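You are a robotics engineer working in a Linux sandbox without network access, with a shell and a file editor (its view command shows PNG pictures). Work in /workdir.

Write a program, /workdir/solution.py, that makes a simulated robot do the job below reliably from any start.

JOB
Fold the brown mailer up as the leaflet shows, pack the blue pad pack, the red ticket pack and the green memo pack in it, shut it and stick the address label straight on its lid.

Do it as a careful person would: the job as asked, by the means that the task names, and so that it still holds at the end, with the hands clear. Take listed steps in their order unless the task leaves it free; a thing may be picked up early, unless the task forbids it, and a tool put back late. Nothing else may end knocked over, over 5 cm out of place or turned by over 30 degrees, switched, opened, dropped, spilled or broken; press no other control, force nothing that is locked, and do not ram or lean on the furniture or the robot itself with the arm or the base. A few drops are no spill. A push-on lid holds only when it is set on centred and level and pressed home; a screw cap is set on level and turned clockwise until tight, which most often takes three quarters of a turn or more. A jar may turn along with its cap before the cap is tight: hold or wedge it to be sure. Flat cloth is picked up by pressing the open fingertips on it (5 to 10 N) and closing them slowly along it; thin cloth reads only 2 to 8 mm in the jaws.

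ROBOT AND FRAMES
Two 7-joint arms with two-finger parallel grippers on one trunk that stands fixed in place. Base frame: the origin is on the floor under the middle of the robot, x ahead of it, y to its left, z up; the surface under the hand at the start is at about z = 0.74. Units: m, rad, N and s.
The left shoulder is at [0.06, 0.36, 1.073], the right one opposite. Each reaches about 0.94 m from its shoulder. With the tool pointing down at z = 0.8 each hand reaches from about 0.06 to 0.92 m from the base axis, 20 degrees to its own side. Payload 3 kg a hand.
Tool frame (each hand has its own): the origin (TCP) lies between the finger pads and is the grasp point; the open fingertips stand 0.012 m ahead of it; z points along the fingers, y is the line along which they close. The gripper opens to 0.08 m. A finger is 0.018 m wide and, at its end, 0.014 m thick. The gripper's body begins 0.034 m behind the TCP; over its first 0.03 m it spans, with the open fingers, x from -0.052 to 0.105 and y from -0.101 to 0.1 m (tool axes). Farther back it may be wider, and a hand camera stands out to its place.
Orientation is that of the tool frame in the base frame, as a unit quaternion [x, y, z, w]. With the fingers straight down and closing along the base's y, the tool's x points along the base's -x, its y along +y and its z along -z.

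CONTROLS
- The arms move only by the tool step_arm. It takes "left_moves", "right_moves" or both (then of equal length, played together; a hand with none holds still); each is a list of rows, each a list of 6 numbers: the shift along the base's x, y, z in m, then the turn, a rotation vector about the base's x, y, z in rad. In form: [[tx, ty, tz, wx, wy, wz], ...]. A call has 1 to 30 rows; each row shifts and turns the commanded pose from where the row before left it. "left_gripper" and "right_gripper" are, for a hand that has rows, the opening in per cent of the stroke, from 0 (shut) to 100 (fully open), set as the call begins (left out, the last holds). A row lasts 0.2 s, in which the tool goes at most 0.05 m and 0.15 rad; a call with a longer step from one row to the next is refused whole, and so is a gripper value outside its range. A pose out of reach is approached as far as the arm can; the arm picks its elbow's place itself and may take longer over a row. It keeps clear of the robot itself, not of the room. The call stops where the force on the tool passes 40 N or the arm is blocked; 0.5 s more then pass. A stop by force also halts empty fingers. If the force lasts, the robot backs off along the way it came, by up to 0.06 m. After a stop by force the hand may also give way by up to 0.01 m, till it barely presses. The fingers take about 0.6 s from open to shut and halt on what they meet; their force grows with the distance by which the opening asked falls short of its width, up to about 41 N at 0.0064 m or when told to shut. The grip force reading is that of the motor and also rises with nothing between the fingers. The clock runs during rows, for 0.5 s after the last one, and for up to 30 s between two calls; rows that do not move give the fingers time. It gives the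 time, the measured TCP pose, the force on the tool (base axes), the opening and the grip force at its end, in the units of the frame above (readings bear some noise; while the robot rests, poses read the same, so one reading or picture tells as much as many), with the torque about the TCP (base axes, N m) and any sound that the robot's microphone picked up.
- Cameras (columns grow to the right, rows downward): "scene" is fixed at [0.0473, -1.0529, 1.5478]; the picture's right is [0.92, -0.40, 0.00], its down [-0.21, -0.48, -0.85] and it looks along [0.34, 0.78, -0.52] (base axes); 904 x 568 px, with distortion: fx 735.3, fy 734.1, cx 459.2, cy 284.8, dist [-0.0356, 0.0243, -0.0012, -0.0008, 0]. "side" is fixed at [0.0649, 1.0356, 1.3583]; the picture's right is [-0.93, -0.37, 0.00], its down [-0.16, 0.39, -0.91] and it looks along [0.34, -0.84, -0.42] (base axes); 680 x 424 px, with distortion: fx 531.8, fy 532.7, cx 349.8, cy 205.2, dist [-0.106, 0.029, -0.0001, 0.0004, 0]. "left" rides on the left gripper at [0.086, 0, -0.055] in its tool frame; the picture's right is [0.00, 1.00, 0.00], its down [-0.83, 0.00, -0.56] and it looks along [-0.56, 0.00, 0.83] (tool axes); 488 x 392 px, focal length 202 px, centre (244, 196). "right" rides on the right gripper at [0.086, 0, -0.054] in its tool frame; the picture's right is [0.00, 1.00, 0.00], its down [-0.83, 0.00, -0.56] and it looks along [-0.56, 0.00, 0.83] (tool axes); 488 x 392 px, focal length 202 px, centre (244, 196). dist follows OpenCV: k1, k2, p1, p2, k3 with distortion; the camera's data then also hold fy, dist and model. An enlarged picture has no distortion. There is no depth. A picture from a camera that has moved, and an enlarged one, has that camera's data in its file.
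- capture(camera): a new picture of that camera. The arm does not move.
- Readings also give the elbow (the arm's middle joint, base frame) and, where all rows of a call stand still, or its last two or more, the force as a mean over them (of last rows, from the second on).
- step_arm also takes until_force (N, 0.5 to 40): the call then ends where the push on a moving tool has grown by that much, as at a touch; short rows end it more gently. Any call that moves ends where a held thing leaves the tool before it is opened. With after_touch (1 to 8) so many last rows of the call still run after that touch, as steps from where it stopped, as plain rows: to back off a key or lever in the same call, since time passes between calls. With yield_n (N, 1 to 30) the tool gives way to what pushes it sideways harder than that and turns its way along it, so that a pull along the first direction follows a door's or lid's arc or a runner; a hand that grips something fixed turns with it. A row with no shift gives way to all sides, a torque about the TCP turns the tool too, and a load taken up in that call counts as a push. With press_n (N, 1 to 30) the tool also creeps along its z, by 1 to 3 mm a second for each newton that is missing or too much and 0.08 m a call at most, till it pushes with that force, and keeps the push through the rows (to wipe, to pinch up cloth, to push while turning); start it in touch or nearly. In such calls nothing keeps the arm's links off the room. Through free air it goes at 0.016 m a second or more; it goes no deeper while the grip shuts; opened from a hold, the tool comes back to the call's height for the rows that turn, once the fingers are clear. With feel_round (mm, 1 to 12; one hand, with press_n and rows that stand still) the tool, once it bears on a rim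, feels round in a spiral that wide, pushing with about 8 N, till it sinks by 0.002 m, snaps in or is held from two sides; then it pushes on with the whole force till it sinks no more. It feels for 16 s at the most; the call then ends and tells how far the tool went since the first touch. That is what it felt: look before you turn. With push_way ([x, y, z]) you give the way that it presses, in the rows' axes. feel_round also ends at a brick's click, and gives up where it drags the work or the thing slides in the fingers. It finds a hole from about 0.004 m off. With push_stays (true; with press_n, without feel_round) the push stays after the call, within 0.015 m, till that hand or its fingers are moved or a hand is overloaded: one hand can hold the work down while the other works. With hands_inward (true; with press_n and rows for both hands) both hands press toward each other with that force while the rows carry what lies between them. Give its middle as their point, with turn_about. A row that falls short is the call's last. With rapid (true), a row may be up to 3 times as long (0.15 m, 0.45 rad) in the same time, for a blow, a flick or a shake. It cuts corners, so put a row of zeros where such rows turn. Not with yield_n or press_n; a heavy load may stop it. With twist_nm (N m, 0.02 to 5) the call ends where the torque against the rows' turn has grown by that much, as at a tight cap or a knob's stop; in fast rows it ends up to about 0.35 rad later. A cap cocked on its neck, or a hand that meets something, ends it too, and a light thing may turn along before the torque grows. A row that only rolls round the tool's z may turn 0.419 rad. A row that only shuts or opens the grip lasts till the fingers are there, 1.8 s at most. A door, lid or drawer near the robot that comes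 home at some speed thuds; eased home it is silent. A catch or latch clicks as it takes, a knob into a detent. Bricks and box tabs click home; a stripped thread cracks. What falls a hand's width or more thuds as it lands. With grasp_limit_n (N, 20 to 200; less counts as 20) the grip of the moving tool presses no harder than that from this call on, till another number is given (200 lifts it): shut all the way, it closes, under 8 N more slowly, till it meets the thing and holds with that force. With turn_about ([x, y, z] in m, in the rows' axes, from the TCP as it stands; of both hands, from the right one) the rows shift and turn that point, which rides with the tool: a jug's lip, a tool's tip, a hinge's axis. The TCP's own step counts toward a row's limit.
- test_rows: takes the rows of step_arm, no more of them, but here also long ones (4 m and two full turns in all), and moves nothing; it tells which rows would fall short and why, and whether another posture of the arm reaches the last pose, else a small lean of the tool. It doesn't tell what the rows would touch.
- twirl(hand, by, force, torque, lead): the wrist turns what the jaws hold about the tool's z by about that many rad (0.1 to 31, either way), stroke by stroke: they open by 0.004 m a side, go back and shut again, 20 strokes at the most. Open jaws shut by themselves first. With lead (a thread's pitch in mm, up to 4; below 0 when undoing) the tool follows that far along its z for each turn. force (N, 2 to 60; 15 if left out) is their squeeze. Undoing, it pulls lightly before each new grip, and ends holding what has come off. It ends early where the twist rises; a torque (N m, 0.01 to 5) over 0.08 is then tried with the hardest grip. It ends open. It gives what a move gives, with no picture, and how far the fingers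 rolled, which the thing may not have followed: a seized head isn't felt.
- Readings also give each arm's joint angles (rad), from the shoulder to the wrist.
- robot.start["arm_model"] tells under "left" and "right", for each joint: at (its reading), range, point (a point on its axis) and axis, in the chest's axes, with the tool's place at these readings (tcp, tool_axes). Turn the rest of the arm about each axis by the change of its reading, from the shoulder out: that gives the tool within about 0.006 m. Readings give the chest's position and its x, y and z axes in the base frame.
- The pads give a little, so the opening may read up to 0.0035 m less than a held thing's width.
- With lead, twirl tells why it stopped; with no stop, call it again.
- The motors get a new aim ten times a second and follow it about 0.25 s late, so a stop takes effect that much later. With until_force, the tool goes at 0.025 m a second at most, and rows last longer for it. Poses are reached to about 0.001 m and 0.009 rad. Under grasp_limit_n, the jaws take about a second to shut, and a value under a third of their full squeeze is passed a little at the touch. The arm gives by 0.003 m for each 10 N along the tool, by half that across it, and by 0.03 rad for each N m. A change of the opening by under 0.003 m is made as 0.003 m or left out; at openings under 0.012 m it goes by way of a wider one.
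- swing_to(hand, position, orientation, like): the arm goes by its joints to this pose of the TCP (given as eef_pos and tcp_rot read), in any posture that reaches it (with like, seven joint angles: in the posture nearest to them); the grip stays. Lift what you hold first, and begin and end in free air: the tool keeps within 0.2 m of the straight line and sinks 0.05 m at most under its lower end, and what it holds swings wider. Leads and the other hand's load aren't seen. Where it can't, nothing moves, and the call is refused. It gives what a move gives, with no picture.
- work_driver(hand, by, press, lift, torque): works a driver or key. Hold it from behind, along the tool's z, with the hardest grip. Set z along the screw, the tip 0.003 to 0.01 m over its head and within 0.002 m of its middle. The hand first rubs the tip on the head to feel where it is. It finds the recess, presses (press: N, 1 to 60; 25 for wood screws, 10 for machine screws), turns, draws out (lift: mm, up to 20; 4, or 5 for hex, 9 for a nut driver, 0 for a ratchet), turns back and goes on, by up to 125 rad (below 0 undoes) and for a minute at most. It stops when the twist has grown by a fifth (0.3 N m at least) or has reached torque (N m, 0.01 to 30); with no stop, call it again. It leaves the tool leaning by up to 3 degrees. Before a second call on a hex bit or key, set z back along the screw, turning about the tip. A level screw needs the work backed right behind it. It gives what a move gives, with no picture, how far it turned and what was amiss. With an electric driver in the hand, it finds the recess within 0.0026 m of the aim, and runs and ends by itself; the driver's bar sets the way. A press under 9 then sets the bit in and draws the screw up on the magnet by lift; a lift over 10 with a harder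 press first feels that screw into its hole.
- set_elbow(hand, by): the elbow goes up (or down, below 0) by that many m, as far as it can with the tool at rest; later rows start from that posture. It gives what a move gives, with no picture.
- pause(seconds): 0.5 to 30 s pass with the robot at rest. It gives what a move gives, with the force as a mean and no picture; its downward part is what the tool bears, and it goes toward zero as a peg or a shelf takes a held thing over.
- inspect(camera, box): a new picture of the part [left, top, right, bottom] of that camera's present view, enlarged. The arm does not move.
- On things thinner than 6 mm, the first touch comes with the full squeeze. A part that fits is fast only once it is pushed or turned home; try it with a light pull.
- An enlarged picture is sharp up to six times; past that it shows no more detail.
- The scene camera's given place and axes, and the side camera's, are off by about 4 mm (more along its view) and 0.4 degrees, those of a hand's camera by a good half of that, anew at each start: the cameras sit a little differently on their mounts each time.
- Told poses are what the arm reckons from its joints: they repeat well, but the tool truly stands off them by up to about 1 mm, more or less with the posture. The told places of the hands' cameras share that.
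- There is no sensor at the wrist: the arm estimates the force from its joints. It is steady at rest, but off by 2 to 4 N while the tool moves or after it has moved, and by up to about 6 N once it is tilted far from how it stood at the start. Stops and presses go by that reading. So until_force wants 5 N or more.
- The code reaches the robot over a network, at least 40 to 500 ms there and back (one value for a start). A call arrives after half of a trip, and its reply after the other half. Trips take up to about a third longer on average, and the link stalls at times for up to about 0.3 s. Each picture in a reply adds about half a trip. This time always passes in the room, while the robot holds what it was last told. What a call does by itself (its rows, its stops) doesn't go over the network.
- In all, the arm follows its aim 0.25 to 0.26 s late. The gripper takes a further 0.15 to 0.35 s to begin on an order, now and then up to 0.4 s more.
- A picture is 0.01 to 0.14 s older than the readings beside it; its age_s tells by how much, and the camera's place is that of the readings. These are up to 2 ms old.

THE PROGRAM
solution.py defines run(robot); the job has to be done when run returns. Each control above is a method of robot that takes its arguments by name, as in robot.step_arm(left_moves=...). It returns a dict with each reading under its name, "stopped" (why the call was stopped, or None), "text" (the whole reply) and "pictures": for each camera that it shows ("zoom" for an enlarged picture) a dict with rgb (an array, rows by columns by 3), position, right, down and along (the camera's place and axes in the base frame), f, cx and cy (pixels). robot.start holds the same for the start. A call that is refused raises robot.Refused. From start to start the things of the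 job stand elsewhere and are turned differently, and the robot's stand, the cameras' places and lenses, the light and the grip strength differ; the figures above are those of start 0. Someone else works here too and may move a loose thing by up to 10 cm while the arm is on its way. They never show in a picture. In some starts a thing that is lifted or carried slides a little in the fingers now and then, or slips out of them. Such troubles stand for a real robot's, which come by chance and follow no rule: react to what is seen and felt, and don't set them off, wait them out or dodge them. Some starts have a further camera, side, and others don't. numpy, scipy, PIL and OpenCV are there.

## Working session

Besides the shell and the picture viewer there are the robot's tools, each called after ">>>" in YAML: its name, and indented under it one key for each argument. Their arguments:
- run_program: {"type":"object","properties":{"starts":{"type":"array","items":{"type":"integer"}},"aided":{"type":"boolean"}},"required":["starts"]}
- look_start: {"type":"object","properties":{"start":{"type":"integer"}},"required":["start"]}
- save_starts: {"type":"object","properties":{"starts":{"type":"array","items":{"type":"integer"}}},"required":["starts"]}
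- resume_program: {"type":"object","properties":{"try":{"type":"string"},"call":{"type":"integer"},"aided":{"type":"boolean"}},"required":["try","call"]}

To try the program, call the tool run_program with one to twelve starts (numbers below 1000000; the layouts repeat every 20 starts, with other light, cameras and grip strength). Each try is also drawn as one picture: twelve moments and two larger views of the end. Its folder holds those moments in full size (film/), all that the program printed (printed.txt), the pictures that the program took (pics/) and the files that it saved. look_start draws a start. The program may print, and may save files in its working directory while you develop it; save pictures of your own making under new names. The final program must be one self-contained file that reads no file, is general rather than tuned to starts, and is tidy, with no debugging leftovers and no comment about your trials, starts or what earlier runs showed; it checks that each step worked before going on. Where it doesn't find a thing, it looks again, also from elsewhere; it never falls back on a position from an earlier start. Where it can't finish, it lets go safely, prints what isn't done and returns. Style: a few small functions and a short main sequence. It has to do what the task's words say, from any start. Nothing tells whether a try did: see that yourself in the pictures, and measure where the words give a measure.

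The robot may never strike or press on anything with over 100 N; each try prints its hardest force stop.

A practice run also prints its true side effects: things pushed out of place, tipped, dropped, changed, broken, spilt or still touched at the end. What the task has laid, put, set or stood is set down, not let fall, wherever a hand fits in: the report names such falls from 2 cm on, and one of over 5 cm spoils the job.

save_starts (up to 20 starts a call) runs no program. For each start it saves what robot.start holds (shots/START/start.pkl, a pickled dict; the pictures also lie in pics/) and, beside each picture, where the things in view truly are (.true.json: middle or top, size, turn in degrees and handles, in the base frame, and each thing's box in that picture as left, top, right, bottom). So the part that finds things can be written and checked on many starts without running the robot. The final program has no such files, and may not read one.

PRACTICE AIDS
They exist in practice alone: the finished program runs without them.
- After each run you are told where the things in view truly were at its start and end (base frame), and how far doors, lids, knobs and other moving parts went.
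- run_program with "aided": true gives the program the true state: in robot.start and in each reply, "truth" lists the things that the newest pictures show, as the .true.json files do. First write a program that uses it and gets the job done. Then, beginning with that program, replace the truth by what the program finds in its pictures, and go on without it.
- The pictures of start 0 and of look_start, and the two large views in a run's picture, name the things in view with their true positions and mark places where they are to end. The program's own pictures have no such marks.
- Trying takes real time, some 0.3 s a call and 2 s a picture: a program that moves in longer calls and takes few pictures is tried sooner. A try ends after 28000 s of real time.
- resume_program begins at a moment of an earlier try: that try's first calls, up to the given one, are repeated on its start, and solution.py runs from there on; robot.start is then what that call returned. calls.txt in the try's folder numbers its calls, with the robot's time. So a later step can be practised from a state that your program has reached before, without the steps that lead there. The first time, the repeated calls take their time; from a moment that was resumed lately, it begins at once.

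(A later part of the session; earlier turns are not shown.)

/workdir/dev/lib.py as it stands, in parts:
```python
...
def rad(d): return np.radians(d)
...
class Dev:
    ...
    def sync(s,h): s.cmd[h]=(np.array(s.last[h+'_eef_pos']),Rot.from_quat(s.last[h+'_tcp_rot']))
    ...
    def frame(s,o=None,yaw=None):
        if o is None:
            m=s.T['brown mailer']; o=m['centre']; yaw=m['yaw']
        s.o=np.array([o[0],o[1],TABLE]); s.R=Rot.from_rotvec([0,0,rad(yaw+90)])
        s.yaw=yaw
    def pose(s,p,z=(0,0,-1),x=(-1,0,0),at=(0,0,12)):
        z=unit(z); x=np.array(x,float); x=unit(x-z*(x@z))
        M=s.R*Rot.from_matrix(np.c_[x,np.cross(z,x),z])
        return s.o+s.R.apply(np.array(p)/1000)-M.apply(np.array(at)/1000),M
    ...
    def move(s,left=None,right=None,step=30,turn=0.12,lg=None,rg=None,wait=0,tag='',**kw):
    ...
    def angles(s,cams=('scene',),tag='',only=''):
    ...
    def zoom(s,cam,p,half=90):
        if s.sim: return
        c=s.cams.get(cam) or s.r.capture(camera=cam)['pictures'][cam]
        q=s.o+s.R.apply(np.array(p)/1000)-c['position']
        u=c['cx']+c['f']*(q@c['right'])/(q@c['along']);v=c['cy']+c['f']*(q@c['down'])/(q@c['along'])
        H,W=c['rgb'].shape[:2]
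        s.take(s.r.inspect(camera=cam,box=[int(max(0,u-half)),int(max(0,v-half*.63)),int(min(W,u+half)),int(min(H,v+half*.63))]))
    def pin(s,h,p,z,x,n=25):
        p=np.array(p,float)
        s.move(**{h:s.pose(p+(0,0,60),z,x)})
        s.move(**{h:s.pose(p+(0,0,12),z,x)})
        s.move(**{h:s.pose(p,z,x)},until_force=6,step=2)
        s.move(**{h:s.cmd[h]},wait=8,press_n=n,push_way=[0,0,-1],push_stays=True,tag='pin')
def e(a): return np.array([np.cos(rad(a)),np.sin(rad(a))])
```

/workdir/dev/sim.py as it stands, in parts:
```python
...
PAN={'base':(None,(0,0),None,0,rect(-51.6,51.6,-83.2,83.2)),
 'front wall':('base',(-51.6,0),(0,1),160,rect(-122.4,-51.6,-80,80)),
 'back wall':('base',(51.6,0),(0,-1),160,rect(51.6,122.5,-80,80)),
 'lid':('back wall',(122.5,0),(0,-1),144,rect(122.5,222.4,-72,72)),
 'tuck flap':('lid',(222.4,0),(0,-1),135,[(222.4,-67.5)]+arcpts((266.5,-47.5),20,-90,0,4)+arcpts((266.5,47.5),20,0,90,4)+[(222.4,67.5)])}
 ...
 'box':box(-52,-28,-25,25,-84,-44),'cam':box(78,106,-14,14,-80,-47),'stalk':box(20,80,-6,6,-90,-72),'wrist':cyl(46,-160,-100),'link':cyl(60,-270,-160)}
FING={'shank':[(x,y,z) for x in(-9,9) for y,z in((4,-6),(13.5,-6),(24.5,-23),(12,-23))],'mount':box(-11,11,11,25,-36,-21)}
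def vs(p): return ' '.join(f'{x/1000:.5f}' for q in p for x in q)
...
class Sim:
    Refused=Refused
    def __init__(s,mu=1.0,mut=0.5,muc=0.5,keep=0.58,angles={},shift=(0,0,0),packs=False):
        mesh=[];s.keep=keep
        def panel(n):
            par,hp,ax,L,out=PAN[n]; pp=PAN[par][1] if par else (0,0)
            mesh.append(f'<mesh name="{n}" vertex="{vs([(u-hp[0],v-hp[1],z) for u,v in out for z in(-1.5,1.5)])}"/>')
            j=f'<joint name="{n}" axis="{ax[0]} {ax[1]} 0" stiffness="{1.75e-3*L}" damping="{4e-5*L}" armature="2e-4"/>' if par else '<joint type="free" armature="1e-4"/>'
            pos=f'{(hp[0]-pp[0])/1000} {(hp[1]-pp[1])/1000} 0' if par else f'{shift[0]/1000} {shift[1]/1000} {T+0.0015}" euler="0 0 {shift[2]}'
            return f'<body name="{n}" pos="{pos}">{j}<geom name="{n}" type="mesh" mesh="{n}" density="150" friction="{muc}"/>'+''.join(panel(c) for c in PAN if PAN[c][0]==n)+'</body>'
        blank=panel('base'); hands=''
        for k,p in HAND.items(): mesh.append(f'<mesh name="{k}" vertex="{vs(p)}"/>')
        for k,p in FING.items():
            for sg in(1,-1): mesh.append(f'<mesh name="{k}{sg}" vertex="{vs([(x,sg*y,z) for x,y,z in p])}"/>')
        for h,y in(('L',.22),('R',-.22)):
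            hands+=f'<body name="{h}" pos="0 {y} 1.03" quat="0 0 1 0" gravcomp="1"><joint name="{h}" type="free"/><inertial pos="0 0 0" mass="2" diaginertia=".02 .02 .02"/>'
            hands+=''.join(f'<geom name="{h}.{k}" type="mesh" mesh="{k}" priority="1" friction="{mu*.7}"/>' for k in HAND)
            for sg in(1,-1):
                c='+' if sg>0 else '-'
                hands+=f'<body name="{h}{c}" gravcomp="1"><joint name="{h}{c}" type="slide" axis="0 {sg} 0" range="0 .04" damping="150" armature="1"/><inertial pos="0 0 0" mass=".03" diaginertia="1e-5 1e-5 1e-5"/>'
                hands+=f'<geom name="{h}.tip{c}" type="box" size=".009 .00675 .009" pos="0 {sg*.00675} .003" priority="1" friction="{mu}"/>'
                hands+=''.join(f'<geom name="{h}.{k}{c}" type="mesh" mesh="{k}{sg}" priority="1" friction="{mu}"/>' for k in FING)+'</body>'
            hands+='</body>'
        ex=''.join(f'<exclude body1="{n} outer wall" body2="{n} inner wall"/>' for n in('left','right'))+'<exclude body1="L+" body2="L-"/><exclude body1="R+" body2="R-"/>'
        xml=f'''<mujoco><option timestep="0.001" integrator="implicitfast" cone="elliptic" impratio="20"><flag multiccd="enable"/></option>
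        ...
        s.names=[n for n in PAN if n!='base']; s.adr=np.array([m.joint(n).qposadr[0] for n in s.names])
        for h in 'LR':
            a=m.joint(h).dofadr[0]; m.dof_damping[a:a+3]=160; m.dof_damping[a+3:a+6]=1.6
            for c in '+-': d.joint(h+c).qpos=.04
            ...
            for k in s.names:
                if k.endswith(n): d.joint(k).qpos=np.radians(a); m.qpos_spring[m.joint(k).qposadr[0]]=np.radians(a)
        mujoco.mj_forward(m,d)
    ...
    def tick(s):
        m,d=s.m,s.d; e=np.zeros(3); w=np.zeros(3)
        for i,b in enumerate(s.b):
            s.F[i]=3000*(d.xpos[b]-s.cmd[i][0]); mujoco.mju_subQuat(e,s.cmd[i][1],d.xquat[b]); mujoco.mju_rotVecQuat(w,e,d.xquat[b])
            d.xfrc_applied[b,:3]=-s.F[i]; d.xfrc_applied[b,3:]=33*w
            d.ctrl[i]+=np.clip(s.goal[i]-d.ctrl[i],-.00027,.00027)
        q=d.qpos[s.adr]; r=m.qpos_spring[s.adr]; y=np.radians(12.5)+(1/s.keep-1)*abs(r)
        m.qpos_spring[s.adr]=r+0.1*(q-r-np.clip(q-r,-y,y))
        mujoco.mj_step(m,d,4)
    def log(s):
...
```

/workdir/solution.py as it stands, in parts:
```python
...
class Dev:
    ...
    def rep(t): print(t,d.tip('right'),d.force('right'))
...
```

```bash
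cd /workdir
python - <<'EOF'
s=open('/workdir/dev/sim.py').read()
s=s.replace("mu=1.0,mut=0.5,muc=0.5,keep=0.58,","mu=0.85,mut=0.45,muc=0.45,keep=0.55,M0=1.25,hard=0.1,")
s=s.replace("mesh=[];s.keep=keep","mesh=[];s.keep=keep;s.hard=hard")
s=s.replace("""        q=d.qpos[s.adr]; r=m.qpos_spring[s.adr]; y=np.radians(12.5)+(1/s.keep-1)*abs(r)
        m.qpos_spring[s.adr]=r+0.1*(q-r-np.clip(q-r,-y,y))
""","""        q=d.qpos[s.adr]; r=m.qpos_spring[s.adr]; s.most+=0.1*np.maximum(abs(q)-s.most,0); y=.218+(1-s.keep)*(s.most-.218)
        m.qpos_spring[s.adr]=r+0.2*(q-r-np.clip(q-r,-y,y)); m.jnt_stiffness[s.jid]=s.My*(1+s.hard*s.most/1.57)/y
""")
s=s.replace("        for h in 'LR':\n            a=m.joint(h).dofadr[0]","        s.jid=[m.joint(n).id for n in s.names]; s.My=np.array([M0*1e-3*PAN[n][3] for n in s.names]); s.most=np.full(len(s.names),.218)\n        for h in 'LR':\n            a=m.joint(h).dofadr[0]")
s=s.replace("m.qpos_spring[m.joint(k).qposadr[0]]=np.radians(a)","m.qpos_spring[m.joint(k).qposadr[0]]=np.radians(a); s.most[s.names.index(k)]=.218+np.radians(abs(a))/keep")
open('/workdir/dev/sim.py','w').write(s)
EOF
python dev/sim.py dev/e_roll1.py | sed 's/L.tip.>linner:[0-9]* //g' | head -16
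```

```text
== 
[8.5] pin: L tip[ -0.1 190.    6.2] err[-0.1 -0.  -0.1] 0.2d F[-0.4 -0.1 27.8] w55.8
      
 ('under',) @-0,1,2,0d t0 rinner=15 | R.tip+>rinner:6 R.tip+>table:2 R.tip->rinner:6 R.tip->table:0 table>tuckflap:0
 (0, 12) @-0,1,1,0d t0 rinner=17 | L.tip->linner:21
 (15, 35) @-0,0,5,0d t2 rinner=27 router=6 rtop=6 | R.tip+>rinner:3 R.tip->rinner:1
 (30, 55) @-1,0,15,-0d t6 louter=3 rinner=33 router=10 rtop=9 | R.shank->rinner:1 R.tip+>rinner:1 R.tip->rinner:2
 (45, 75) @-2,-0,17,-0d t7 louter=3 rinner=24 router=35 rtop=5 | R.mount->rinner:7 R.shank->rinner:1 R.tip->rinner:6
 (60, 95) @-3,-1,10,-1d t4 rinner=26 router=59 rtop=6 | R.tip->rinner:3
 (75, 115) @-3,-1,3,-1d t1 rinner=27 router=79 rtop=6 | R.tip->rinner:3
 (90, 135) @-3,-1,1,-1d t0 rinner=30 router=94 rtop=8 | R.tip->rinner:3
 (92, 160) @-3,-1,1,-1d t0 rinner=37 router=99 rtop=21 | R.tip+>rinner:2 R.tip->rinner:7
 ('off',) @-3,-1,1,-1d t0 rinner=15 router=47 rtop=5 | R.tip->rinner:5 table>tuckflap:0
 ('turned',) @-3,-1,1,-1d t0 rinner=15 router=47 rtop=5 | L.tip->linner:22
 (60, 95) @-3,-1,2,-1d t0 rinner=20 router=64 rtop=8 | R.tip+>rinner:1
 (75, 115) @-3,-1,1,-1d t0 rinner=24 router=78 rtop=11 | R.tip+>rinner:2
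```

```bash
cd /workdir && sed -i "s/'mount':box(-11,11,11,25,-36,-21)/'mount':box(-9,9,11,25,-36,-21)/" dev/sim.py && cat > dev/e1.py <<'EOF'
def run(robot):
    d=Dev(robot); d.frame()
    P=d.pose
    d.move(left=P((0,200,200),x=(0,1,0)),right=P((-20,-250,200),x=(0,-1,0)),lg=70,rg=0)
    d.pin('left',(0,190,0),(0,-0.4,-1),(0,1,0),28)
    # finger's inner bottom edge at c=(radial,h); lean>0: top leans inward
    def F(c,lean,u=27): return P((u,-c[0],c[1]),(0,-np.sin(rad(lean)),-np.cos(rad(lean))),(0,-1,0),at=(-9,0,12))
    d.move(right=F((240,30),2))
    d.move(right=F((240,4),2),step=6)
    d.move(right=F((240,0.3),2),step=1)
    d.move(right=F((226,0.3),2),step=3,wait=2)
    def arc(b,pre=4): return F(np.array([157.6,1.5])+(72.4-pre)*e(b)+1.8*e(b-90),b+2)
    d.move(right=[arc(b) for b in range(2,51,2)],step=5,wait=1)
    d.move(right=[arc(b) for b in range(48,19,-4)]+[arc(20,-10)],step=8)
    def pt(a,b,s,off=1.5): return np.array([83.2,1.5])+71.1*e(a)+6.7*e((a+b)/2)+s*e(b)+off*e(b-90)
    d.view=dict(centre=(0,-90,80)); rep=lambda *t:d.angles(tag=str(t))
    d.move(right=[F((240,25),-25),F((236,11),-25)],step=10); rep('under')
    d.move(left=P((0,190,40),(0,-0.4,-1),(0,1,0)))
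    d.pin('left',(0,62,0),(0,-0.55,-1),(0,1,0),28)
    for a,b,s in ((0,12,62),(15,40,59),(30,58,58),(50,80,56),(70,100,55),(90,125,55)):
        d.move(right=F(pt(a,b,s),-30),step=8,wait=1); rep(a,b)
    d.move(right=[F(pt(70,100,55),-30),F(pt(46,66,50,25),-30)],step=15,wait=1); rep('off')
    def G(a,b,al,w,s,off=1.5):
        back=b<180-al
        c=pt(a,b,s if back else s-13.5,off)
        return P((0,-c[0],c[1]),(0,np.sin(rad(al)),-np.cos(rad(al))),(-1,0,0),at=(0,w/2+13.5*back,12))
    d.move(right=G(46,66,35,70,58,25),rg=70/.8,step=20,wait=1); rep('turned')
    for a,b,al,w,s in ((60,85,35,70,58),(75,115,35,70,56),(80,140,35,70,54),(85,165,30,70,52),(90,185,20,70,52),(90,205,12,62,52),(90,225,6,45,52),(90,240,3,31,52),(90,255,0,21,52),(90,265,0,13,52),(90,270,0,0,52)):
        d.move(right=G(a,b,al,w or 9.7,s),rg=w/.8,step=6,wait=3,tag='' if d.sim or b<230 else 'x'); rep(a,b)
    d.zoom('scene',(0,-70,40))
    d.move(right=d.cmd['right'],rg=50,wait=5); rep('open')
    d.move(right=P((0,-80,130))); rep('up')
    d.zoom('scene',(0,-70,40))
EOF
python dev/sim.py dev/e1.py | sed 's/L.tip.>\(linner\|base\):[0-9]* //g'
```

```text
== 
[8.5] pin: L tip[ -0.1 190.    6.2] err[-0.1 -0.  -0.1] 0.2d F[-0.4 -0.1 27.8] w55.8
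      
 ('under',) @-0,1,1,0d t0 rinner=15 | R.tip+>rinner:6 R.tip->rinner:6 table>tuckflap:0
  STOPPED force over 40
[29.5] pin: L tip[ 0.  62.   7.3] err[ 0. -0. -0.] 0.1d F[ 0.  -0.1 27.8] w56.0
      
 (0, 12) @-0,1,1,0d t0 rinner=17 | R.tip+>rinner:3 R.tip->rinner:1
 (15, 40) @-0,1,1,0d t0 rinner=27 router=12 rtop=7 | R.tip+>rinner:2 R.tip->rinner:0
 (30, 58) @-0,1,1,0d t0 rinner=28 router=26 rtop=8 | R.tip+>rinner:1
 (50, 80) @-0,1,1,0d t0 rinner=32 router=44 rtop=10 | R.tip+>rinner:2
 (70, 100) @-0,1,1,0d t0 rinner=34 router=63 rtop=10 | R.tip+>rinner:2
 (90, 125) @-0,1,1,0d t0 rinner=36 router=84 rtop=12 | R.tip+>rinner:2
 ('off',) @-0,1,1,0d t0 rinner=15 router=38 | R.tip+>rinner:3
 ('turned',) @-0,1,1,0d t0 rinner=15 router=39 | R.tip+>rinner:0
 (60, 85) @-0,1,1,0d t0 rinner=21 router=60 rtop=4 | R.tip+>rinner:1
 (75, 115) @-0,1,1,0d t0 rinner=28 router=77 rtop=7 | R.tip+>rinner:2
 (80, 140) @-0,1,1,0d t0 rinner=38 router=80 rtop=21 | R.tip+>rinner:2
 (85, 165) @-0,1,1,0d t0 rinner=38 router=82 rtop=44 | R.tip+>rinner:3
 (90, 185) @-0,1,1,0d t0 rinner=37 router=87 rtop=58 | R.tip+>rinner:3
 (90, 205) @-0,1,1,0d t0 rinner=37 router=86 rtop=76 | R.tip+>rinner:3
 (90, 225) @-0,1,1,0d t0 rinner=37 router=83 rtop=94 | R.tip+>rinner:4
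 (90, 240) @-0,1,1,0d t0 rinner=42 router=86 rtop=103 | R.tip+>rinner:8 R.tip->router:9
 (90, 255) @-0,1,1,0d t0 rinner=48 router=87 rtop=113 | R.tip+>rinner:13 R.tip->router:20
 (90, 265) @-0,1,1,0d t0 rinner=60 router=88 rtop=109 | R.tip+>rinner:25 R.tip->router:22 base>rinner:16
 (90, 270) @-0,1,1,0d t0 rinner=92 router=89 rtop=100 | R.tip+>rinner:45 R.tip->rinner:13 R.tip->router:43 base>rinner:39
 ('open',) @-0,1,1,0d t0 rinner=69 router=72 rtop=85 | R.tip+>rinner:32 R.tip->rinner:11 R.tip->router:27
 ('up',) @0,1,1,0d t0 rinner=45 router=42 rtop=56 | R.tip+>rinner:6 R.tip->router:6 R.tip->rwalltop:2
took 16
```

View /workdir/pics/sim.png

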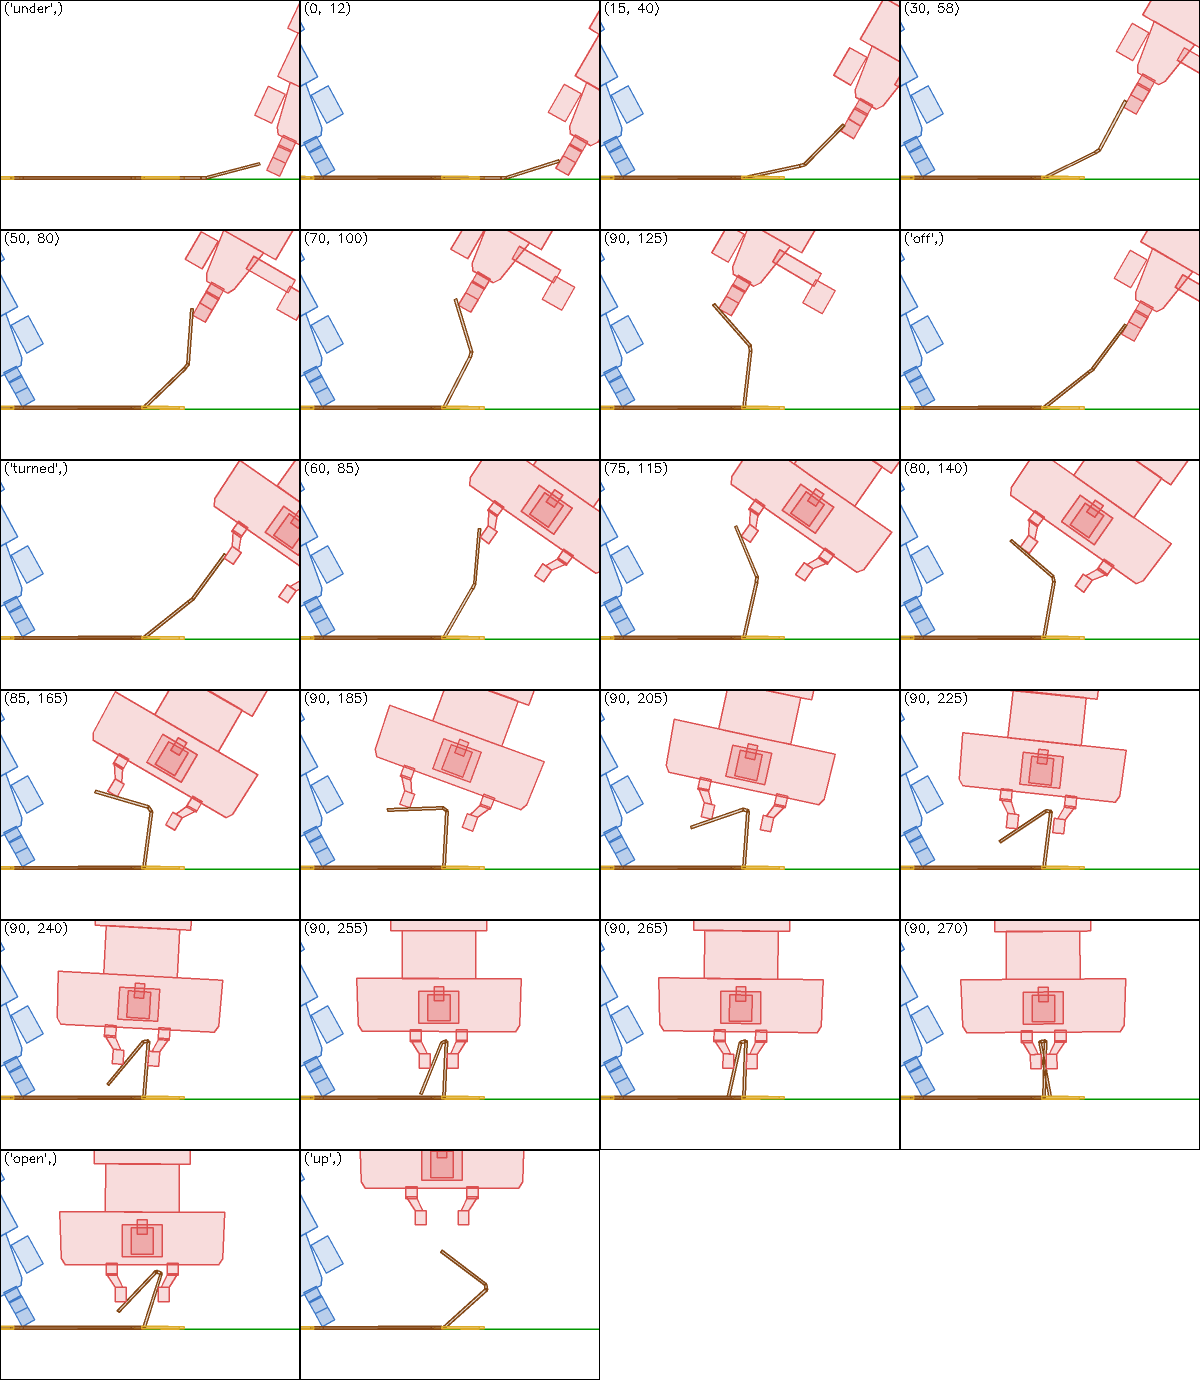

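```bash
cd /workdir && cat dev/lib.py dev/e1.py > solution.py
```

```text
(no output)
```

>>> run_program:
  starts: [10]
  aided: true

```text
start 10: the program ran to its end; ended at 80 s after 62 calls; force stops 1, the hardest at 76 N; side effects: mailer is still touched; mailer right inner is still touched; picture: runs/019_start10/film.png
truly, at the start (base frame, m): brown mailer middle [0.527, -0.008, 0.741], turned -105.0 degrees; blue pad pack middle [0.729, 0.252, 0.748], turned 151.0 degrees; brown mailer inside top [0.531, -0.009, 0.743], turned -105.0 degrees; red ticket pack middle [0.733, 0.136, 0.748], turned 30.0 degrees; green memo pack middle [0.49, 0.24, 0.748], turned 83.0 degrees; address label middle [0.643, -0.294, 0.816], turned -89.0 degrees; brown mailer left inner wall middle [0.577, 0.181, 0.741], turned to -0.0 degrees (shut 90.0, open 0.0); brown mailer left wall top middle [0.567, 0.144, 0.741], turned to -0.0 degrees (shut 90.0, open 0.0); label feeder middle [0.696, -0.293, 0.777], turned -89.0 degrees; brown mailer right back ear middle [0.583, -0.13, 0.741], turned to 0.0 degrees (shut 90.0, open 0.0); brown mailer right lid wing middle [0.667, -0.147, 0.741], turned to 0.0 degrees (shut 90.0, open 0.0); brown mailer right wall top middle [0.486, -0.161, 0.741], turned to -0.0 degrees (shut 90.0, open 0.0); brown mailer left outer wall middle [0.557, 0.107, 0.741], turned to -0.0 degrees (shut 90.0, open 0.0); brown mailer right inner wall middle [0.477, -0.198, 0.741], turned to -0.0 degrees (shut 90.0, open 0.0); brown mailer right outer wall middle [0.496, -0.123, 0.741], turned to -0.0 degrees (shut 90.0, open 0.0); brown mailer left front ear middle [0.47, 0.113, 0.741], turned to -0.0 degrees (shut 90.0, open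 0.0)
truly, at the end (base frame, m): brown mailer middle [0.529, -0.007, 0.741], turned -105.0 degrees; blue pad pack middle [0.729, 0.252, 0.748], turned 151.0 degrees; brown mailer inside top [0.533, -0.008, 0.743], turned -105.0 degrees; red ticket pack middle [0.733, 0.136, 0.748], turned 30.0 degrees; green memo pack middle [0.49, 0.24, 0.748], turned 83.0 degrees; address label middle [0.643, -0.294, 0.816], turned -89.0 degrees; brown mailer right inner wall middle [0.515, -0.061, 0.849], turned to 16.5 degrees (shut 90.0, open 0.0); brown mailer left outer wall middle [0.56, 0.108, 0.742], turned to 0.1 degrees (shut 90.0, open 0.0); brown mailer right wall top middle [0.51, -0.077, 0.815], turned to 1.5 degrees (shut 90.0, open 0.0); brown mailer left wall top middle [0.57, 0.145, 0.742], turned to -0.2 degrees (shut 90.0, open 0.0); brown mailer left front ear middle [0.473, 0.114, 0.742], turned to 0.0 degrees (shut 90.0, open 0.0); brown mailer left back ear middle [0.638, 0.07, 0.742], turned to 0.0 degrees (shut 90.0, open 0.0); brown mailer right outer wall middle [0.509, -0.082, 0.777], turned to 98.9 degrees (shut 90.0, open 0.0); brown mailer front wall middle [0.445, 0.015, 0.742], turned to 0.0 degrees (shut 90.0, open 0.0); brown mailer back wall middle [0.613, -0.03, 0.741], turned to 0.0 degrees (shut 90.0, open 0.0); brown mailer left inner wall middle [0.58, 0.182, 0.742], turned to 0.2 degrees (shut 90.0, open 0.0)
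truly, parts that move: brown mailer left inner wall turns from 90 (shut) to 0 (open) degrees: -0 at the start, -0 to 0.3 on the way, 0.2 at the end; brown mailer left wall top turns from 90 (shut) to 0 (open) degrees: -0 at the start, -0.3 to -0 on the way, -0.2 at the end; brown mailer right back ear turns from 90 (shut) to 0 (open) degrees: 0 at the start, 0 to 0 on the way, 0 at the end; brown mailer right lid wing turns from 90 (shut) to 0 (open) degrees: 0 at the start, 0 to 0 on the way, 0 at the end; brown mailer right wall top turns from 90 (shut) to 0 (open) degrees: -0 at the start, -0 to 11.2 on the way, 1.5 at the end; brown mailer left outer wall turns from 90 (shut) to 0 (open) degrees: -0 at the start, -0 to 0.1 on the way, 0.1 at the end; brown mailer right inner wall turns from 90 (shut) to 0 (open) degrees: -0 at the start, -0 to 37.8 on the way, 16.5 at the end; brown mailer right outer wall turns from 90 (shut) to 0 (open) degrees: -0 at the start, -0 to 139.3 on the way, 98.9 at the end
[10.4] pin: L tip[ -0.1 189.4   6.3] err[ 0.  -0.1 -0.4] 0.1d F[-10.   -1.8  26.3] w55.9
 ('under',) @1,1,2,0d t0 rinner=16 | 
  STOPPED stopped in row 2 (left hand): the force on the tool passed its limit at 76 N (the readings are from after the stop); the
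[35.2] pin: L tip[ 0.7 62.   7.2] err[ 0.  -0.1 -0.5] 0.0d F[-9.3  0.8 27.5] w55.9
 (0, 12) @1,1,1,0d t0 rinner=16 | 
 (15, 40) @1,1,1,0d t0 rinner=26 router=12 rtop=7 | 
 (30, 58) @1,1,1,0d t0 rinner=30 router=24 rtop=9 | 
 (50, 80) @2,1,1,0d t0 rinner=30 router=46 rtop=9 | 
 (70, 100) @2,1,1,0d t0 rinner=29 router=66 rtop=9 | 
 (90, 125) @2,1,1,0d t0 rinner=26 router=91 rtop=7 | 
 ('off',) @2,1,1,0d t0 rinner=16 router=43 | 
 ('turned',) @2,1,1,0d t0 rinner=16 router=43 | 
 (60, 85) @2,1,1,0d t0 rinner=17 router=63 | 
 (75, 115) @2,1,1,0d t0 rinner=20 router=83 rtop=4 | 
 (80, 140) @2,1,1,0d t0 rinner=24 router=95 rtop=6 | 
 (85, 165) @2,1,1,0d t0 rinner=22 router=109 rtop=5 | 
 (90, 185) @2,1,1,0d t0 rinner=20 router=121 rtop=4 | 
 (90, 205) @2,1,1,0d t0 rinner=18 router=130 rtop=3 | 
 (90, 225) @2,1,1,0d t0 rinner=16 router=136 | 
[71.7] x: R tip[  0.8 -72.   40.9] err[ 0.7 -0.4 -0. ] 0.4d F[-1.   1.2  1. ] w31.3
 (90, 240) @2,1,1,0d t0 rinner=16 router=136 | 
[73.2] x: R tip[  0.9 -75.5  36.7] err[0.9 0.1 0. ] 0.3d F[-2.1 -0.8  0. ] w21.1
 (90, 255) @2,1,1,0d t0 rinner=16 router=134 | 
[74.7] x: R tip[  1.2 -78.1  34.3] err[ 1.2 -0.  -0.4] 0.4d F[-1.5  0.1  0.1] w13.0
 (90, 265) @2,1,1,0d t0 rinner=17 router=134 | 
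[76.1] x: R tip[  0.4 -78.9  33.9] err[ 0.4  0.9 -0.2] 0.4d F[-0.8  0.5 -0.2] w0.0
 (90, 270) @2,1,1,0d t0 rinner=18 router=133 | 
 ('open',) @2,1,1,0d t0 rinner=17 router=139 | 
 ('up',) @2,1,1,0d t0 rinner=16 router=99 |
```

```bash
cd /workdir && grep -n "" runs/019_start10/calls.txt | sed -n 1,24p | cut -c1-170
python - <<'EOF'
s=open('/workdir/dev/lib.py').read()
s+='''def pt(a,b,s,off=1.5): return np.array([83.2,1.5])+71.1*e(a)+6.7*e((a+b)/2)+s*e(b)+off*e(b-90)
'''
s=s.replace("    def pin(s,h,p,z,x,n=25):","""    def unpin(s,h,up=40):
        p,M=s.cmd[h]; s.move(**{h:(p+(0,0,up/1000),M)},step=10,wait=1); s.sync(h)
    def pin(s,h,p,z,x,n=25):""")
s=s.replace("s.move(**{h:s.pose(p+(0,0,12),z,x)})","s.move(**{h:s.pose(p+(0,0,14),z,x)},step=15)").replace(",push_stays=True,tag='pin')",",push_stays=True)")
open('/workdir/dev/lib.py','w').write(s)
EOF
cat > dev/e1.py <<'EOF'
def run(robot):
    d=Dev(robot); d.frame()
    P=d.pose
    d.move(left=P((0,200,200),x=(0,1,0)),right=P((-20,-250,200),x=(0,-1,0)),lg=70,rg=0)
    d.pin('left',(0,190,0),(0,-0.4,-1),(0,1,0),28)
    def F(c,lean,u=27): return P((u,-c[0],c[1]),(0,-np.sin(rad(lean)),-np.cos(rad(lean))),(0,-1,0),at=(-9,0,12))
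    d.move(right=F((240,30),2))
    d.move(right=F((240,4),2),step=6)
    d.move(right=F((240,0.3),2),step=1)
    d.move(right=F((226,0.3),2),step=3,wait=2)
    def arc(b,pre=4): return F(np.array([157.6,1.5])+(72.4-pre)*e(b)+1.8*e(b-90),b+2)
    d.move(right=[arc(b) for b in range(2,51,2)],step=5,wait=1)
    d.move(right=[arc(b) for b in range(48,19,-4)]+[arc(20,-10)],step=8)
    d.view=dict(centre=(0,-110,70)); rep=lambda *t:d.angles(tag=str(t))
    def G(c,al,y,z=12,u=0): return P((u,-c[0],c[1]),(0,np.sin(rad(al)),-np.cos(rad(al))),(-1,0,0),at=(0,y,z))
    d.move(right=F((250,60),0),rg=70/.8); d.move(right=G((245,60),0,48.5))
    d.unpin('left'); d.pin('left',(0,62,0),(0,-0.55,-1),(0,1,0),28)
    d.move(right=G((238,22),0,48.5,2),step=10); rep('ready')
    for a,b,al,z in ((0,17,0,2),(0,35,5,1),(0,55,18,0),(3,75,25,-1)):
        d.move(right=G(pt(a,b,67),al,48.5,z),step=6,wait=1); rep(a,b)
    for a,b,al,w,s in ((20,98,30,70,55),(45,123,30,70,55),(70,150,28,70,55),(88,175,20,70,54),(90,200,12,64,52),(90,225,6,45,52),(90,240,3,31,52),(90,255,0,21,52),(90,265,0,13,52),(90,270,0,0,52)):
        back=b<180-al
        d.move(right=G(pt(a,b,s-13.5*(not back)),al,(w or 9.7)/2+13.5*back),rg=w/.8,step=6,wait=3,tag='' if d.sim or b<230 else 'x'); rep(a,b)
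    d.zoom('scene',(0,-70,40))
    d.move(right=d.cmd['right'],rg=50,wait=5); rep('open')
    d.move(right=P((0,-80,130))); rep('up')
    d.zoom('scene',(0,-70,40))
EOF
python dev/sim.py dev/e1.py mu=0.6 | sed 's/L.tip.>\(linner\|base\):[0-9]* //g'; cat dev/lib.py dev/e1.py > solution.py
```

```text
1:1 3.8 s step_arm
2:2 5.3 s step_arm
3:3 6.5 s step_arm
4:4 8.0 s step_arm
5:5 10.4 s step_arm
6:6 12.2 s step_arm
7:7 13.8 s step_arm
8:8 15.2 s step_arm
9:9 17.2 s step_arm
10:10 23.0 s step_arm
11:11 25.5 s step_arm
12:12 27.9 s step_arm
13:13 28.0 s capture
14:14 29.0 s step_arm
15:15 30.6 s step_arm
16:16 31.7 s step_arm
17:17 32.9 s step_arm
18:18 35.2 s step_arm
19:19 36.4 s step_arm
20:20 36.5 s capture
21:21 39.4 s step_arm
22:22 39.5 s capture
23:23 41.3 s step_arm
24:24 41.4 s capture
== mu=0.6
 ('ready',) @0,1,1,0d t0 rinner=12 | R.tip+>rinner:6 R.tip->rinner:6 table>tuckflap:0
 (0, 17) @0,1,1,0d t0 rinner=12 | R.tip+>rinner:7
 (0, 35) @0,1,1,0d t0 rinner=26 rtop=5 | R.tip+>rinner:13
 (0, 55) @0,1,1,0d t0 rinner=34 router=6 rtop=12 | R.shank+>rinner:3 R.tip+>rinner:12
 (3, 75) @0,1,1,0d t0 rinner=41 router=11 rtop=20 | R.shank+>rinner:4 R.tip+>rinner:3
 (20, 98) @0,1,1,0d t0 rinner=40 router=28 rtop=25 | R.shank+>rinner:0 R.tip+>rinner:3
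 (45, 123) @0,1,1,0d t0 rinner=38 router=53 rtop=27 | R.tip+>rinner:3
 (70, 150) @0,1,1,0d t0 rinner=39 router=77 rtop=30 | R.tip+>rinner:3
 (88, 175) @0,1,1,0d t0 rinner=40 router=94 rtop=38 | R.tip+>rinner:4
 (90, 200) @0,1,1,0d t0 rinner=39 router=93 rtop=66 | R.tip+>rinner:4
 (90, 225) @0,1,1,0d t0 rinner=40 router=79 rtop=91 | R.tip+>rinner:4 R.tip->router:0
 (90, 240) @0,1,1,0d t0 rinner=45 router=86 rtop=100 | R.tip+>rinner:8 R.tip->router:10
 (90, 255) @0,1,1,0d t0 rinner=51 router=87 rtop=110 | R.tip+>rinner:6 R.tip->router:12
 (90, 265) @0,1,1,0d t0 rinner=63 router=88 rtop=107 | R.tip+>rinner:25 R.tip->router:21 base>rinner:16
 (90, 270) @0,1,1,0d t0 rinner=90 router=88 rtop=102 | R.tip+>rinner:44 R.tip->rinner:13 R.tip->router:43 base>rinner:38
 ('open',) @0,1,1,0d t0 rinner=71 router=72 rtop=84 | R.tip+>rinner:32 R.tip->rinner:11 R.tip->router:28
 ('up',) @0,1,1,0d t0 rinner=46 router=44 rtop=55 | R.tip+>rinner:4 R.tip->router:5
took 14
```

>>> run_program:
  starts: [10]
  aided: true

```text
start 10: the program ran to its end; ended at 74 s after 54 calls; force stops 0; side effects: mailer is still touched; picture: runs/020_start10/film.png
truly, at the start (base frame, m): brown mailer middle [0.527, -0.008, 0.741], turned -105.0 degrees; blue pad pack middle [0.729, 0.252, 0.748], turned 151.0 degrees; brown mailer inside top [0.531, -0.009, 0.743], turned -105.0 degrees; red ticket pack middle [0.733, 0.136, 0.748], turned 30.0 degrees; green memo pack middle [0.49, 0.24, 0.748], turned 83.0 degrees; address label middle [0.643, -0.294, 0.816], turned -89.0 degrees; brown mailer left inner wall middle [0.577, 0.181, 0.741], turned to -0.0 degrees (shut 90.0, open 0.0); brown mailer left wall top middle [0.567, 0.144, 0.741], turned to -0.0 degrees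 (shut 90.0, open 0.0); label feeder middle [0.696, -0.293, 0.777], turned -89.0 degrees; brown mailer right back ear middle [0.583, -0.13, 0.741], turned to 0.0 degrees (shut 90.0, open 0.0); brown mailer right lid wing middle [0.667, -0.147, 0.741], turned to 0.0 degrees (shut 90.0, open 0.0); brown mailer right wall top middle [0.486, -0.161, 0.741], turned to -0.0 degrees (shut 90.0, open 0.0); brown mailer left outer wall middle [0.557, 0.107, 0.741], turned to -0.0 degrees (shut 90.0, open 0.0); brown mailer right inner wall middle [0.477, -0.198, 0.741], turned to -0.0 degrees (shut 90.0, open 0.0); brown mailer right outer wall middle [0.496, -0.123, 0.741], turned to -0.0 degrees (shut 90.0, open 0.0); brown mailer left front ear middle [0.47, 0.113, 0.741], turned to -0.0 degrees (shut 90.0, open 0.0)
truly, at the end (base frame, m): brown mailer middle [0.528, -0.007, 0.741], turned -105.0 degrees; blue pad pack middle [0.729, 0.252, 0.748], turned 151.0 degrees; brown mailer inside top [0.532, -0.008, 0.743], turned -105.0 degrees; red ticket pack middle [0.733, 0.136, 0.748], turned 30.0 degrees; green memo pack middle [0.49, 0.24, 0.748], turned 83.0 degrees; address label middle [0.643, -0.294, 0.816], turned -89.0 degrees; brown mailer left outer wall middle [0.559, 0.108, 0.742], turned to 0.0 degrees (shut 90.0, open 0.0); brown mailer right inner wall middle [0.502, -0.106, 0.818], turned to 91.0 degrees (shut 90.0, open 0.0); brown mailer left wall top middle [0.569, 0.145, 0.742], turned to -0.2 degrees (shut 90.0, open 0.0); brown mailer left back ear middle [0.638, 0.07, 0.742], turned to 0.1 degrees (shut 90.0, open 0.0); brown mailer left front ear middle [0.472, 0.114, 0.742], turned to 0.1 degrees (shut 90.0, open 0.0); brown mailer right wall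 top middle [0.494, -0.134, 0.799], turned to 10.7 degrees (shut 90.0, open 0.0); brown mailer back wall middle [0.613, -0.03, 0.741], turned to 0.0 degrees (shut 90.0, open 0.0); brown mailer front wall middle [0.445, 0.015, 0.742], turned to 0.2 degrees (shut 90.0, open 0.0); brown mailer right outer wall middle [0.501, -0.11, 0.769], turned to 49.6 degrees (shut 90.0, open 0.0); brown mailer left inner wall middle [0.579, 0.182, 0.742], turned to 0.2 degrees (shut 90.0, open 0.0)
truly, parts that move: brown mailer left inner wall turns from 90 (shut) to 0 (open) degrees: -0 at the start, -0 to 0.2 on the way, 0.2 at the end; brown mailer left wall top turns from 90 (shut) to 0 (open) degrees: -0 at the start, -0.2 to -0 on the way, -0.2 at the end; brown mailer right back ear turns from 90 (shut) to 0 (open) degrees: 0 at the start, 0 to 0 on the way, 0 at the end; brown mailer right lid wing turns from 90 (shut) to 0 (open) degrees: 0 at the start, 0 to 0 on the way, 0 at the end; brown mailer right wall top turns from 90 (shut) to 0 (open) degrees: -0 at the start, -0 to 25.7 on the way, 10.7 at the end; brown mailer left outer wall turns from 90 (shut) to 0 (open) degrees: -0 at the start, -0 to 0.1 on the way, 0 at the end; brown mailer right inner wall turns from 90 (shut) to 0 (open) degrees: -0 at the start, -0 to 154.4 on the way, 91 at the end; brown mailer right outer wall turns from 90 (shut) to 0 (open) degrees: -0 at the start, -0 to 90.2 on the way, 49.6 at the end
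 ('ready',) @1,1,1,0d t0 rinner=17 | 
 (0, 17) @1,1,1,0d t0 rinner=17 | 
 (0, 35) @1,1,1,0d t0 rinner=31 rtop=4 | 
 (0, 55) @1,1,1,0d t0 rinner=42 rtop=13 | 
 (3, 75) @1,1,1,0d t0 rinner=61 router=4 rtop=12 | 
 (20, 98) @1,1,1,0d t0 rinner=65 router=22 rtop=12 | 
 (45, 123) @1,1,1,0d t0 rinner=68 router=47 rtop=10 | 
 (70, 150) @1,1,1,0d t0 rinner=71 router=71 rtop=10 | 
 (88, 175) @1,1,1,0d t0 rinner=79 router=89 rtop=11 | 
 (90, 200) @1,1,1,0d t0 rinner=103 router=90 rtop=11 | 
 (90, 225) @1,1,1,0d t0 rinner=126 router=81 rtop=10 | 
[64.3] x: R tip[  0.4 -72.5  40. ] err[ 0.3 -0.8 -0.9] 0.2d F[-2.  -0.5  1.5] w31.3
 (90, 240) @1,1,1,0d t0 rinner=138 router=84 rtop=9 | 
[65.7] x: R tip[  0.4 -76.1  35.7] err[ 0.3 -0.4 -1. ] 0.7d F[-2.  -0.1  0.2] w19.3
 (90, 255) @1,1,1,0d t0 rinner=154 router=88 rtop=8 | 
[67.8] x: R tip[  0.3 -79.2  33.8] err[ 0.2 -1.  -0.9] 0.6d F[-0.3  0.7  0.5] w12.7
 (90, 265) @1,1,1,0d t0 rinner=154 router=88 rtop=17 | 
[69.8] x: R tip[  0.3 -80.4  33.5] err[ 0.3 -0.4 -0.6] 0.5d F[-3.5  0.9  1.3] w5.8
 (90, 270) @1,1,1,0d t0 rinner=154 router=90 rtop=26 | 
 ('open',) @1,1,1,0d t0 rinner=140 router=71 rtop=14 | 
 ('up',) @1,1,1,0d t0 rinner=91 router=50 rtop=11 |
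```

```bash
cd /workdir && cp dev/e1.py dev/e_roll2.py
cat > dev/e1.py <<'EOF'
def run(robot):
    d=Dev(robot); d.frame()
    P=d.pose
    rep=lambda *t:d.angles(tag=str(t))
    for h in (32,30,28,26,24,22):
        d.move(right=P((0,-80,h)),step=1,wait=2,tag=str(h)); rep(h)
    d.move(right=P((0,-80,26)),rg=0,step=1,wait=6,tag='shut'); rep()
    d.move(right=d.cmd['right'],rg=50,wait=5,tag='open'); rep('open')
    d.move(right=P((0,-80,130))); rep('up')
    d.zoom('scene',(0,-70,40))
EOF
cat dev/lib.py dev/e1.py > solution.py; tail -12 runs/020_start10/calls.txt
```

```text
43 65.7 s step_arm
44 65.8 s capture
45 67.8 s step_arm
46 67.9 s capture
47 69.8 s step_arm
48 69.9 s capture
49 70.0 s inspect
50 72.2 s step_arm
51 72.3 s capture
52 73.7 s step_arm
53 73.8 s capture
54 73.9 s inspect
```

>>> resume_program:
  try: "020_start10"
  call: 45
  aided: true

```text
start 10: the program ran to its end; ended at 88 s after 21 calls; force stops 0; side effects: mailer is still touched; picture: runs/021_start10/film.png
truly, at the start (base frame, m): brown mailer middle [0.527, -0.008, 0.741], turned -105.0 degrees; blue pad pack middle [0.729, 0.252, 0.748], turned 151.0 degrees; brown mailer inside top [0.531, -0.009, 0.743], turned -105.0 degrees; red ticket pack middle [0.733, 0.136, 0.748], turned 30.0 degrees; green memo pack middle [0.49, 0.24, 0.748], turned 83.0 degrees; address label middle [0.643, -0.294, 0.816], turned -89.0 degrees; brown mailer left inner wall middle [0.577, 0.181, 0.741], turned to -0.0 degrees (shut 90.0, open 0.0); brown mailer left wall top middle [0.567, 0.144, 0.741], turned to -0.0 degrees (shut 90.0, open 0.0); label feeder middle [0.696, -0.293, 0.777], turned -89.0 degrees; brown mailer right back ear middle [0.583, -0.13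, 0.741], turned to 0.0 degrees (shut 90.0, open 0.0); brown mailer right lid wing middle [0.667, -0.147, 0.741], turned to 0.0 degrees (shut 90.0, open 0.0); brown mailer right wall top middle [0.486, -0.161, 0.741], turned to -0.0 degrees (shut 90.0, open 0.0); brown mailer left outer wall middle [0.557, 0.107, 0.741], turned to -0.0 degrees (shut 90.0, open 0.0); brown mailer right inner wall middle [0.477, -0.198, 0.741], turned to -0.0 degrees (shut 90.0, open 0.0); brown mailer right outer wall middle [0.496, -0.123, 0.741], turned to -0.0 degrees (shut 90.0, open 0.0); brown mailer left front ear middle [0.47, 0.113, 0.741], turned to -0.0 degrees (shut 90.0, open 0.0)
truly, at the end (base frame, m): brown mailer middle [0.529, -0.007, 0.741], turned -105.0 degrees; blue pad pack middle [0.729, 0.252, 0.748], turned 151.0 degrees; brown mailer inside top [0.533, -0.008, 0.743], turned -105.0 degrees; red ticket pack middle [0.733, 0.136, 0.748], turned 30.0 degrees; green memo pack middle [0.49, 0.24, 0.748], turned 83.0 degrees; address label middle [0.643, -0.294, 0.816], turned -89.0 degrees; brown mailer left outer wall middle [0.559, 0.108, 0.742], turned to 0.0 degrees (shut 90.0, open 0.0); brown mailer right inner wall middle [0.503, -0.102, 0.817], turned to 94.2 degrees (shut 90.0, open 0.0); brown mailer left wall top middle [0.57, 0.145, 0.742], turned to -0.2 degrees (shut 90.0, open 0.0); brown mailer right wall top middle [0.495, -0.131, 0.801], turned to 10.4 degrees (shut 90.0, open 0.0); brown mailer left back ear middle [0.638, 0.07, 0.742], turned to 0.1 degrees (shut 90.0, open 0.0); brown mailer left front ear middle [0.473, 0.114, 0.742], turned to 0.1 degrees (shut 90.0, open 0.0); brown mailer back wall middle [0.613, -0.03, 0.741], turned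 to 0.0 degrees (shut 90.0, open 0.0); brown mailer front wall middle [0.445, 0.015, 0.742], turned to 0.2 degrees (shut 90.0, open 0.0); brown mailer right outer wall middle [0.501, -0.109, 0.77], turned to 52.4 degrees (shut 90.0, open 0.0); brown mailer left inner wall middle [0.579, 0.182, 0.742], turned to 0.2 degrees (shut 90.0, open 0.0)
truly, parts that move: brown mailer left inner wall turns from 90 (shut) to 0 (open) degrees: -0 at the start, -0 to 0.2 on the way, 0.2 at the end; brown mailer left wall top turns from 90 (shut) to 0 (open) degrees: -0 at the start, -0.2 to -0 on the way, -0.2 at the end; brown mailer right back ear turns from 90 (shut) to 0 (open) degrees: 0 at the start, 0 to 0 on the way, 0 at the end; brown mailer right lid wing turns from 90 (shut) to 0 (open) degrees: 0 at the start, 0 to 0 on the way, 0 at the end; brown mailer right wall top turns from 90 (shut) to 0 (open) degrees: -0 at the start, -0 to 25.9 on the way, 10.4 at the end; brown mailer left outer wall turns from 90 (shut) to 0 (open) degrees: -0 at the start, -0 to 0.1 on the way, 0 at the end; brown mailer right inner wall turns from 90 (shut) to 0 (open) degrees: -0 at the start, -0 to 154.6 on the way, 94.2 at the end; brown mailer right outer wall turns from 90 (shut) to 0 (open) degrees: -0 at the start, -0 to 93.2 on the way, 52.4 at the end
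[70.4] 32: R tip[ -0.8 -78.7  33.1] err[-0.8  1.3  1.1] 0.3d F[-3.5  0.9  3.1] w12.6
 (32,) @0,0,1,0d t0 rinner=154 router=90 rtop=16 | 
[72.1] 30: R tip[ -0.7 -78.2  33.1] err[-0.7  1.9  3.1] 0.3d F[-4.2  0.9  7.5] w12.9
 (30,) @0,0,1,0d t0 rinner=154 router=90 rtop=16 | 
[73.8] 28: R tip[ -0.5 -77.9  33.3] err[-0.5  2.1  5.3] 0.4d F[-5.3  0.1 11.9] w13.0
 (28,) @0,0,1,0d t0 rinner=154 router=90 rtop=15 | 
[75.4] 26: R tip[ -0.4 -77.2  33. ] err[-0.4  2.9  7. ] 0.5d F[-7.  -1.  16.9] w13.5
 (26,) @0,0,1,0d t0 rinner=154 router=91 rtop=14 | 
[77.1] 24: R tip[ -0.2 -77.3  33. ] err[-0.2  2.8  9. ] 0.5d F[-7.8 -0.7 21. ] w13.5
 (24,) @0,0,1,0d t0 rinner=154 router=91 rtop=14 | 
[79.3] 22: R tip[  0.2 -76.3  32.9] err[ 0.   3.7 10.9] 0.6d F[-5.8 -1.1 25. ] w14.3
 (22,) @0,0,1,0d t0 rinner=155 router=92 rtop=13 | 
[82.3] shut: R tip[  0.1 -79.4  32.7] err[0.  0.7 6.7] 0.7d F[-5.4 -4.  17.7] w6.5
 () @1,0,1,0d t0 rinner=154 router=93 rtop=26 | 
[85.7] open: R tip[ -0.1 -79.9  32.4] err[-0.2  0.2  6.4] 0.7d F[-2.4  1.  -0.5] w40.5
 ('open',) @1,0,1,0d t0 rinner=139 router=72 rtop=14 | 
 ('up',) @1,0,1,0d t0 rinner=94 router=52 rtop=10 |
```

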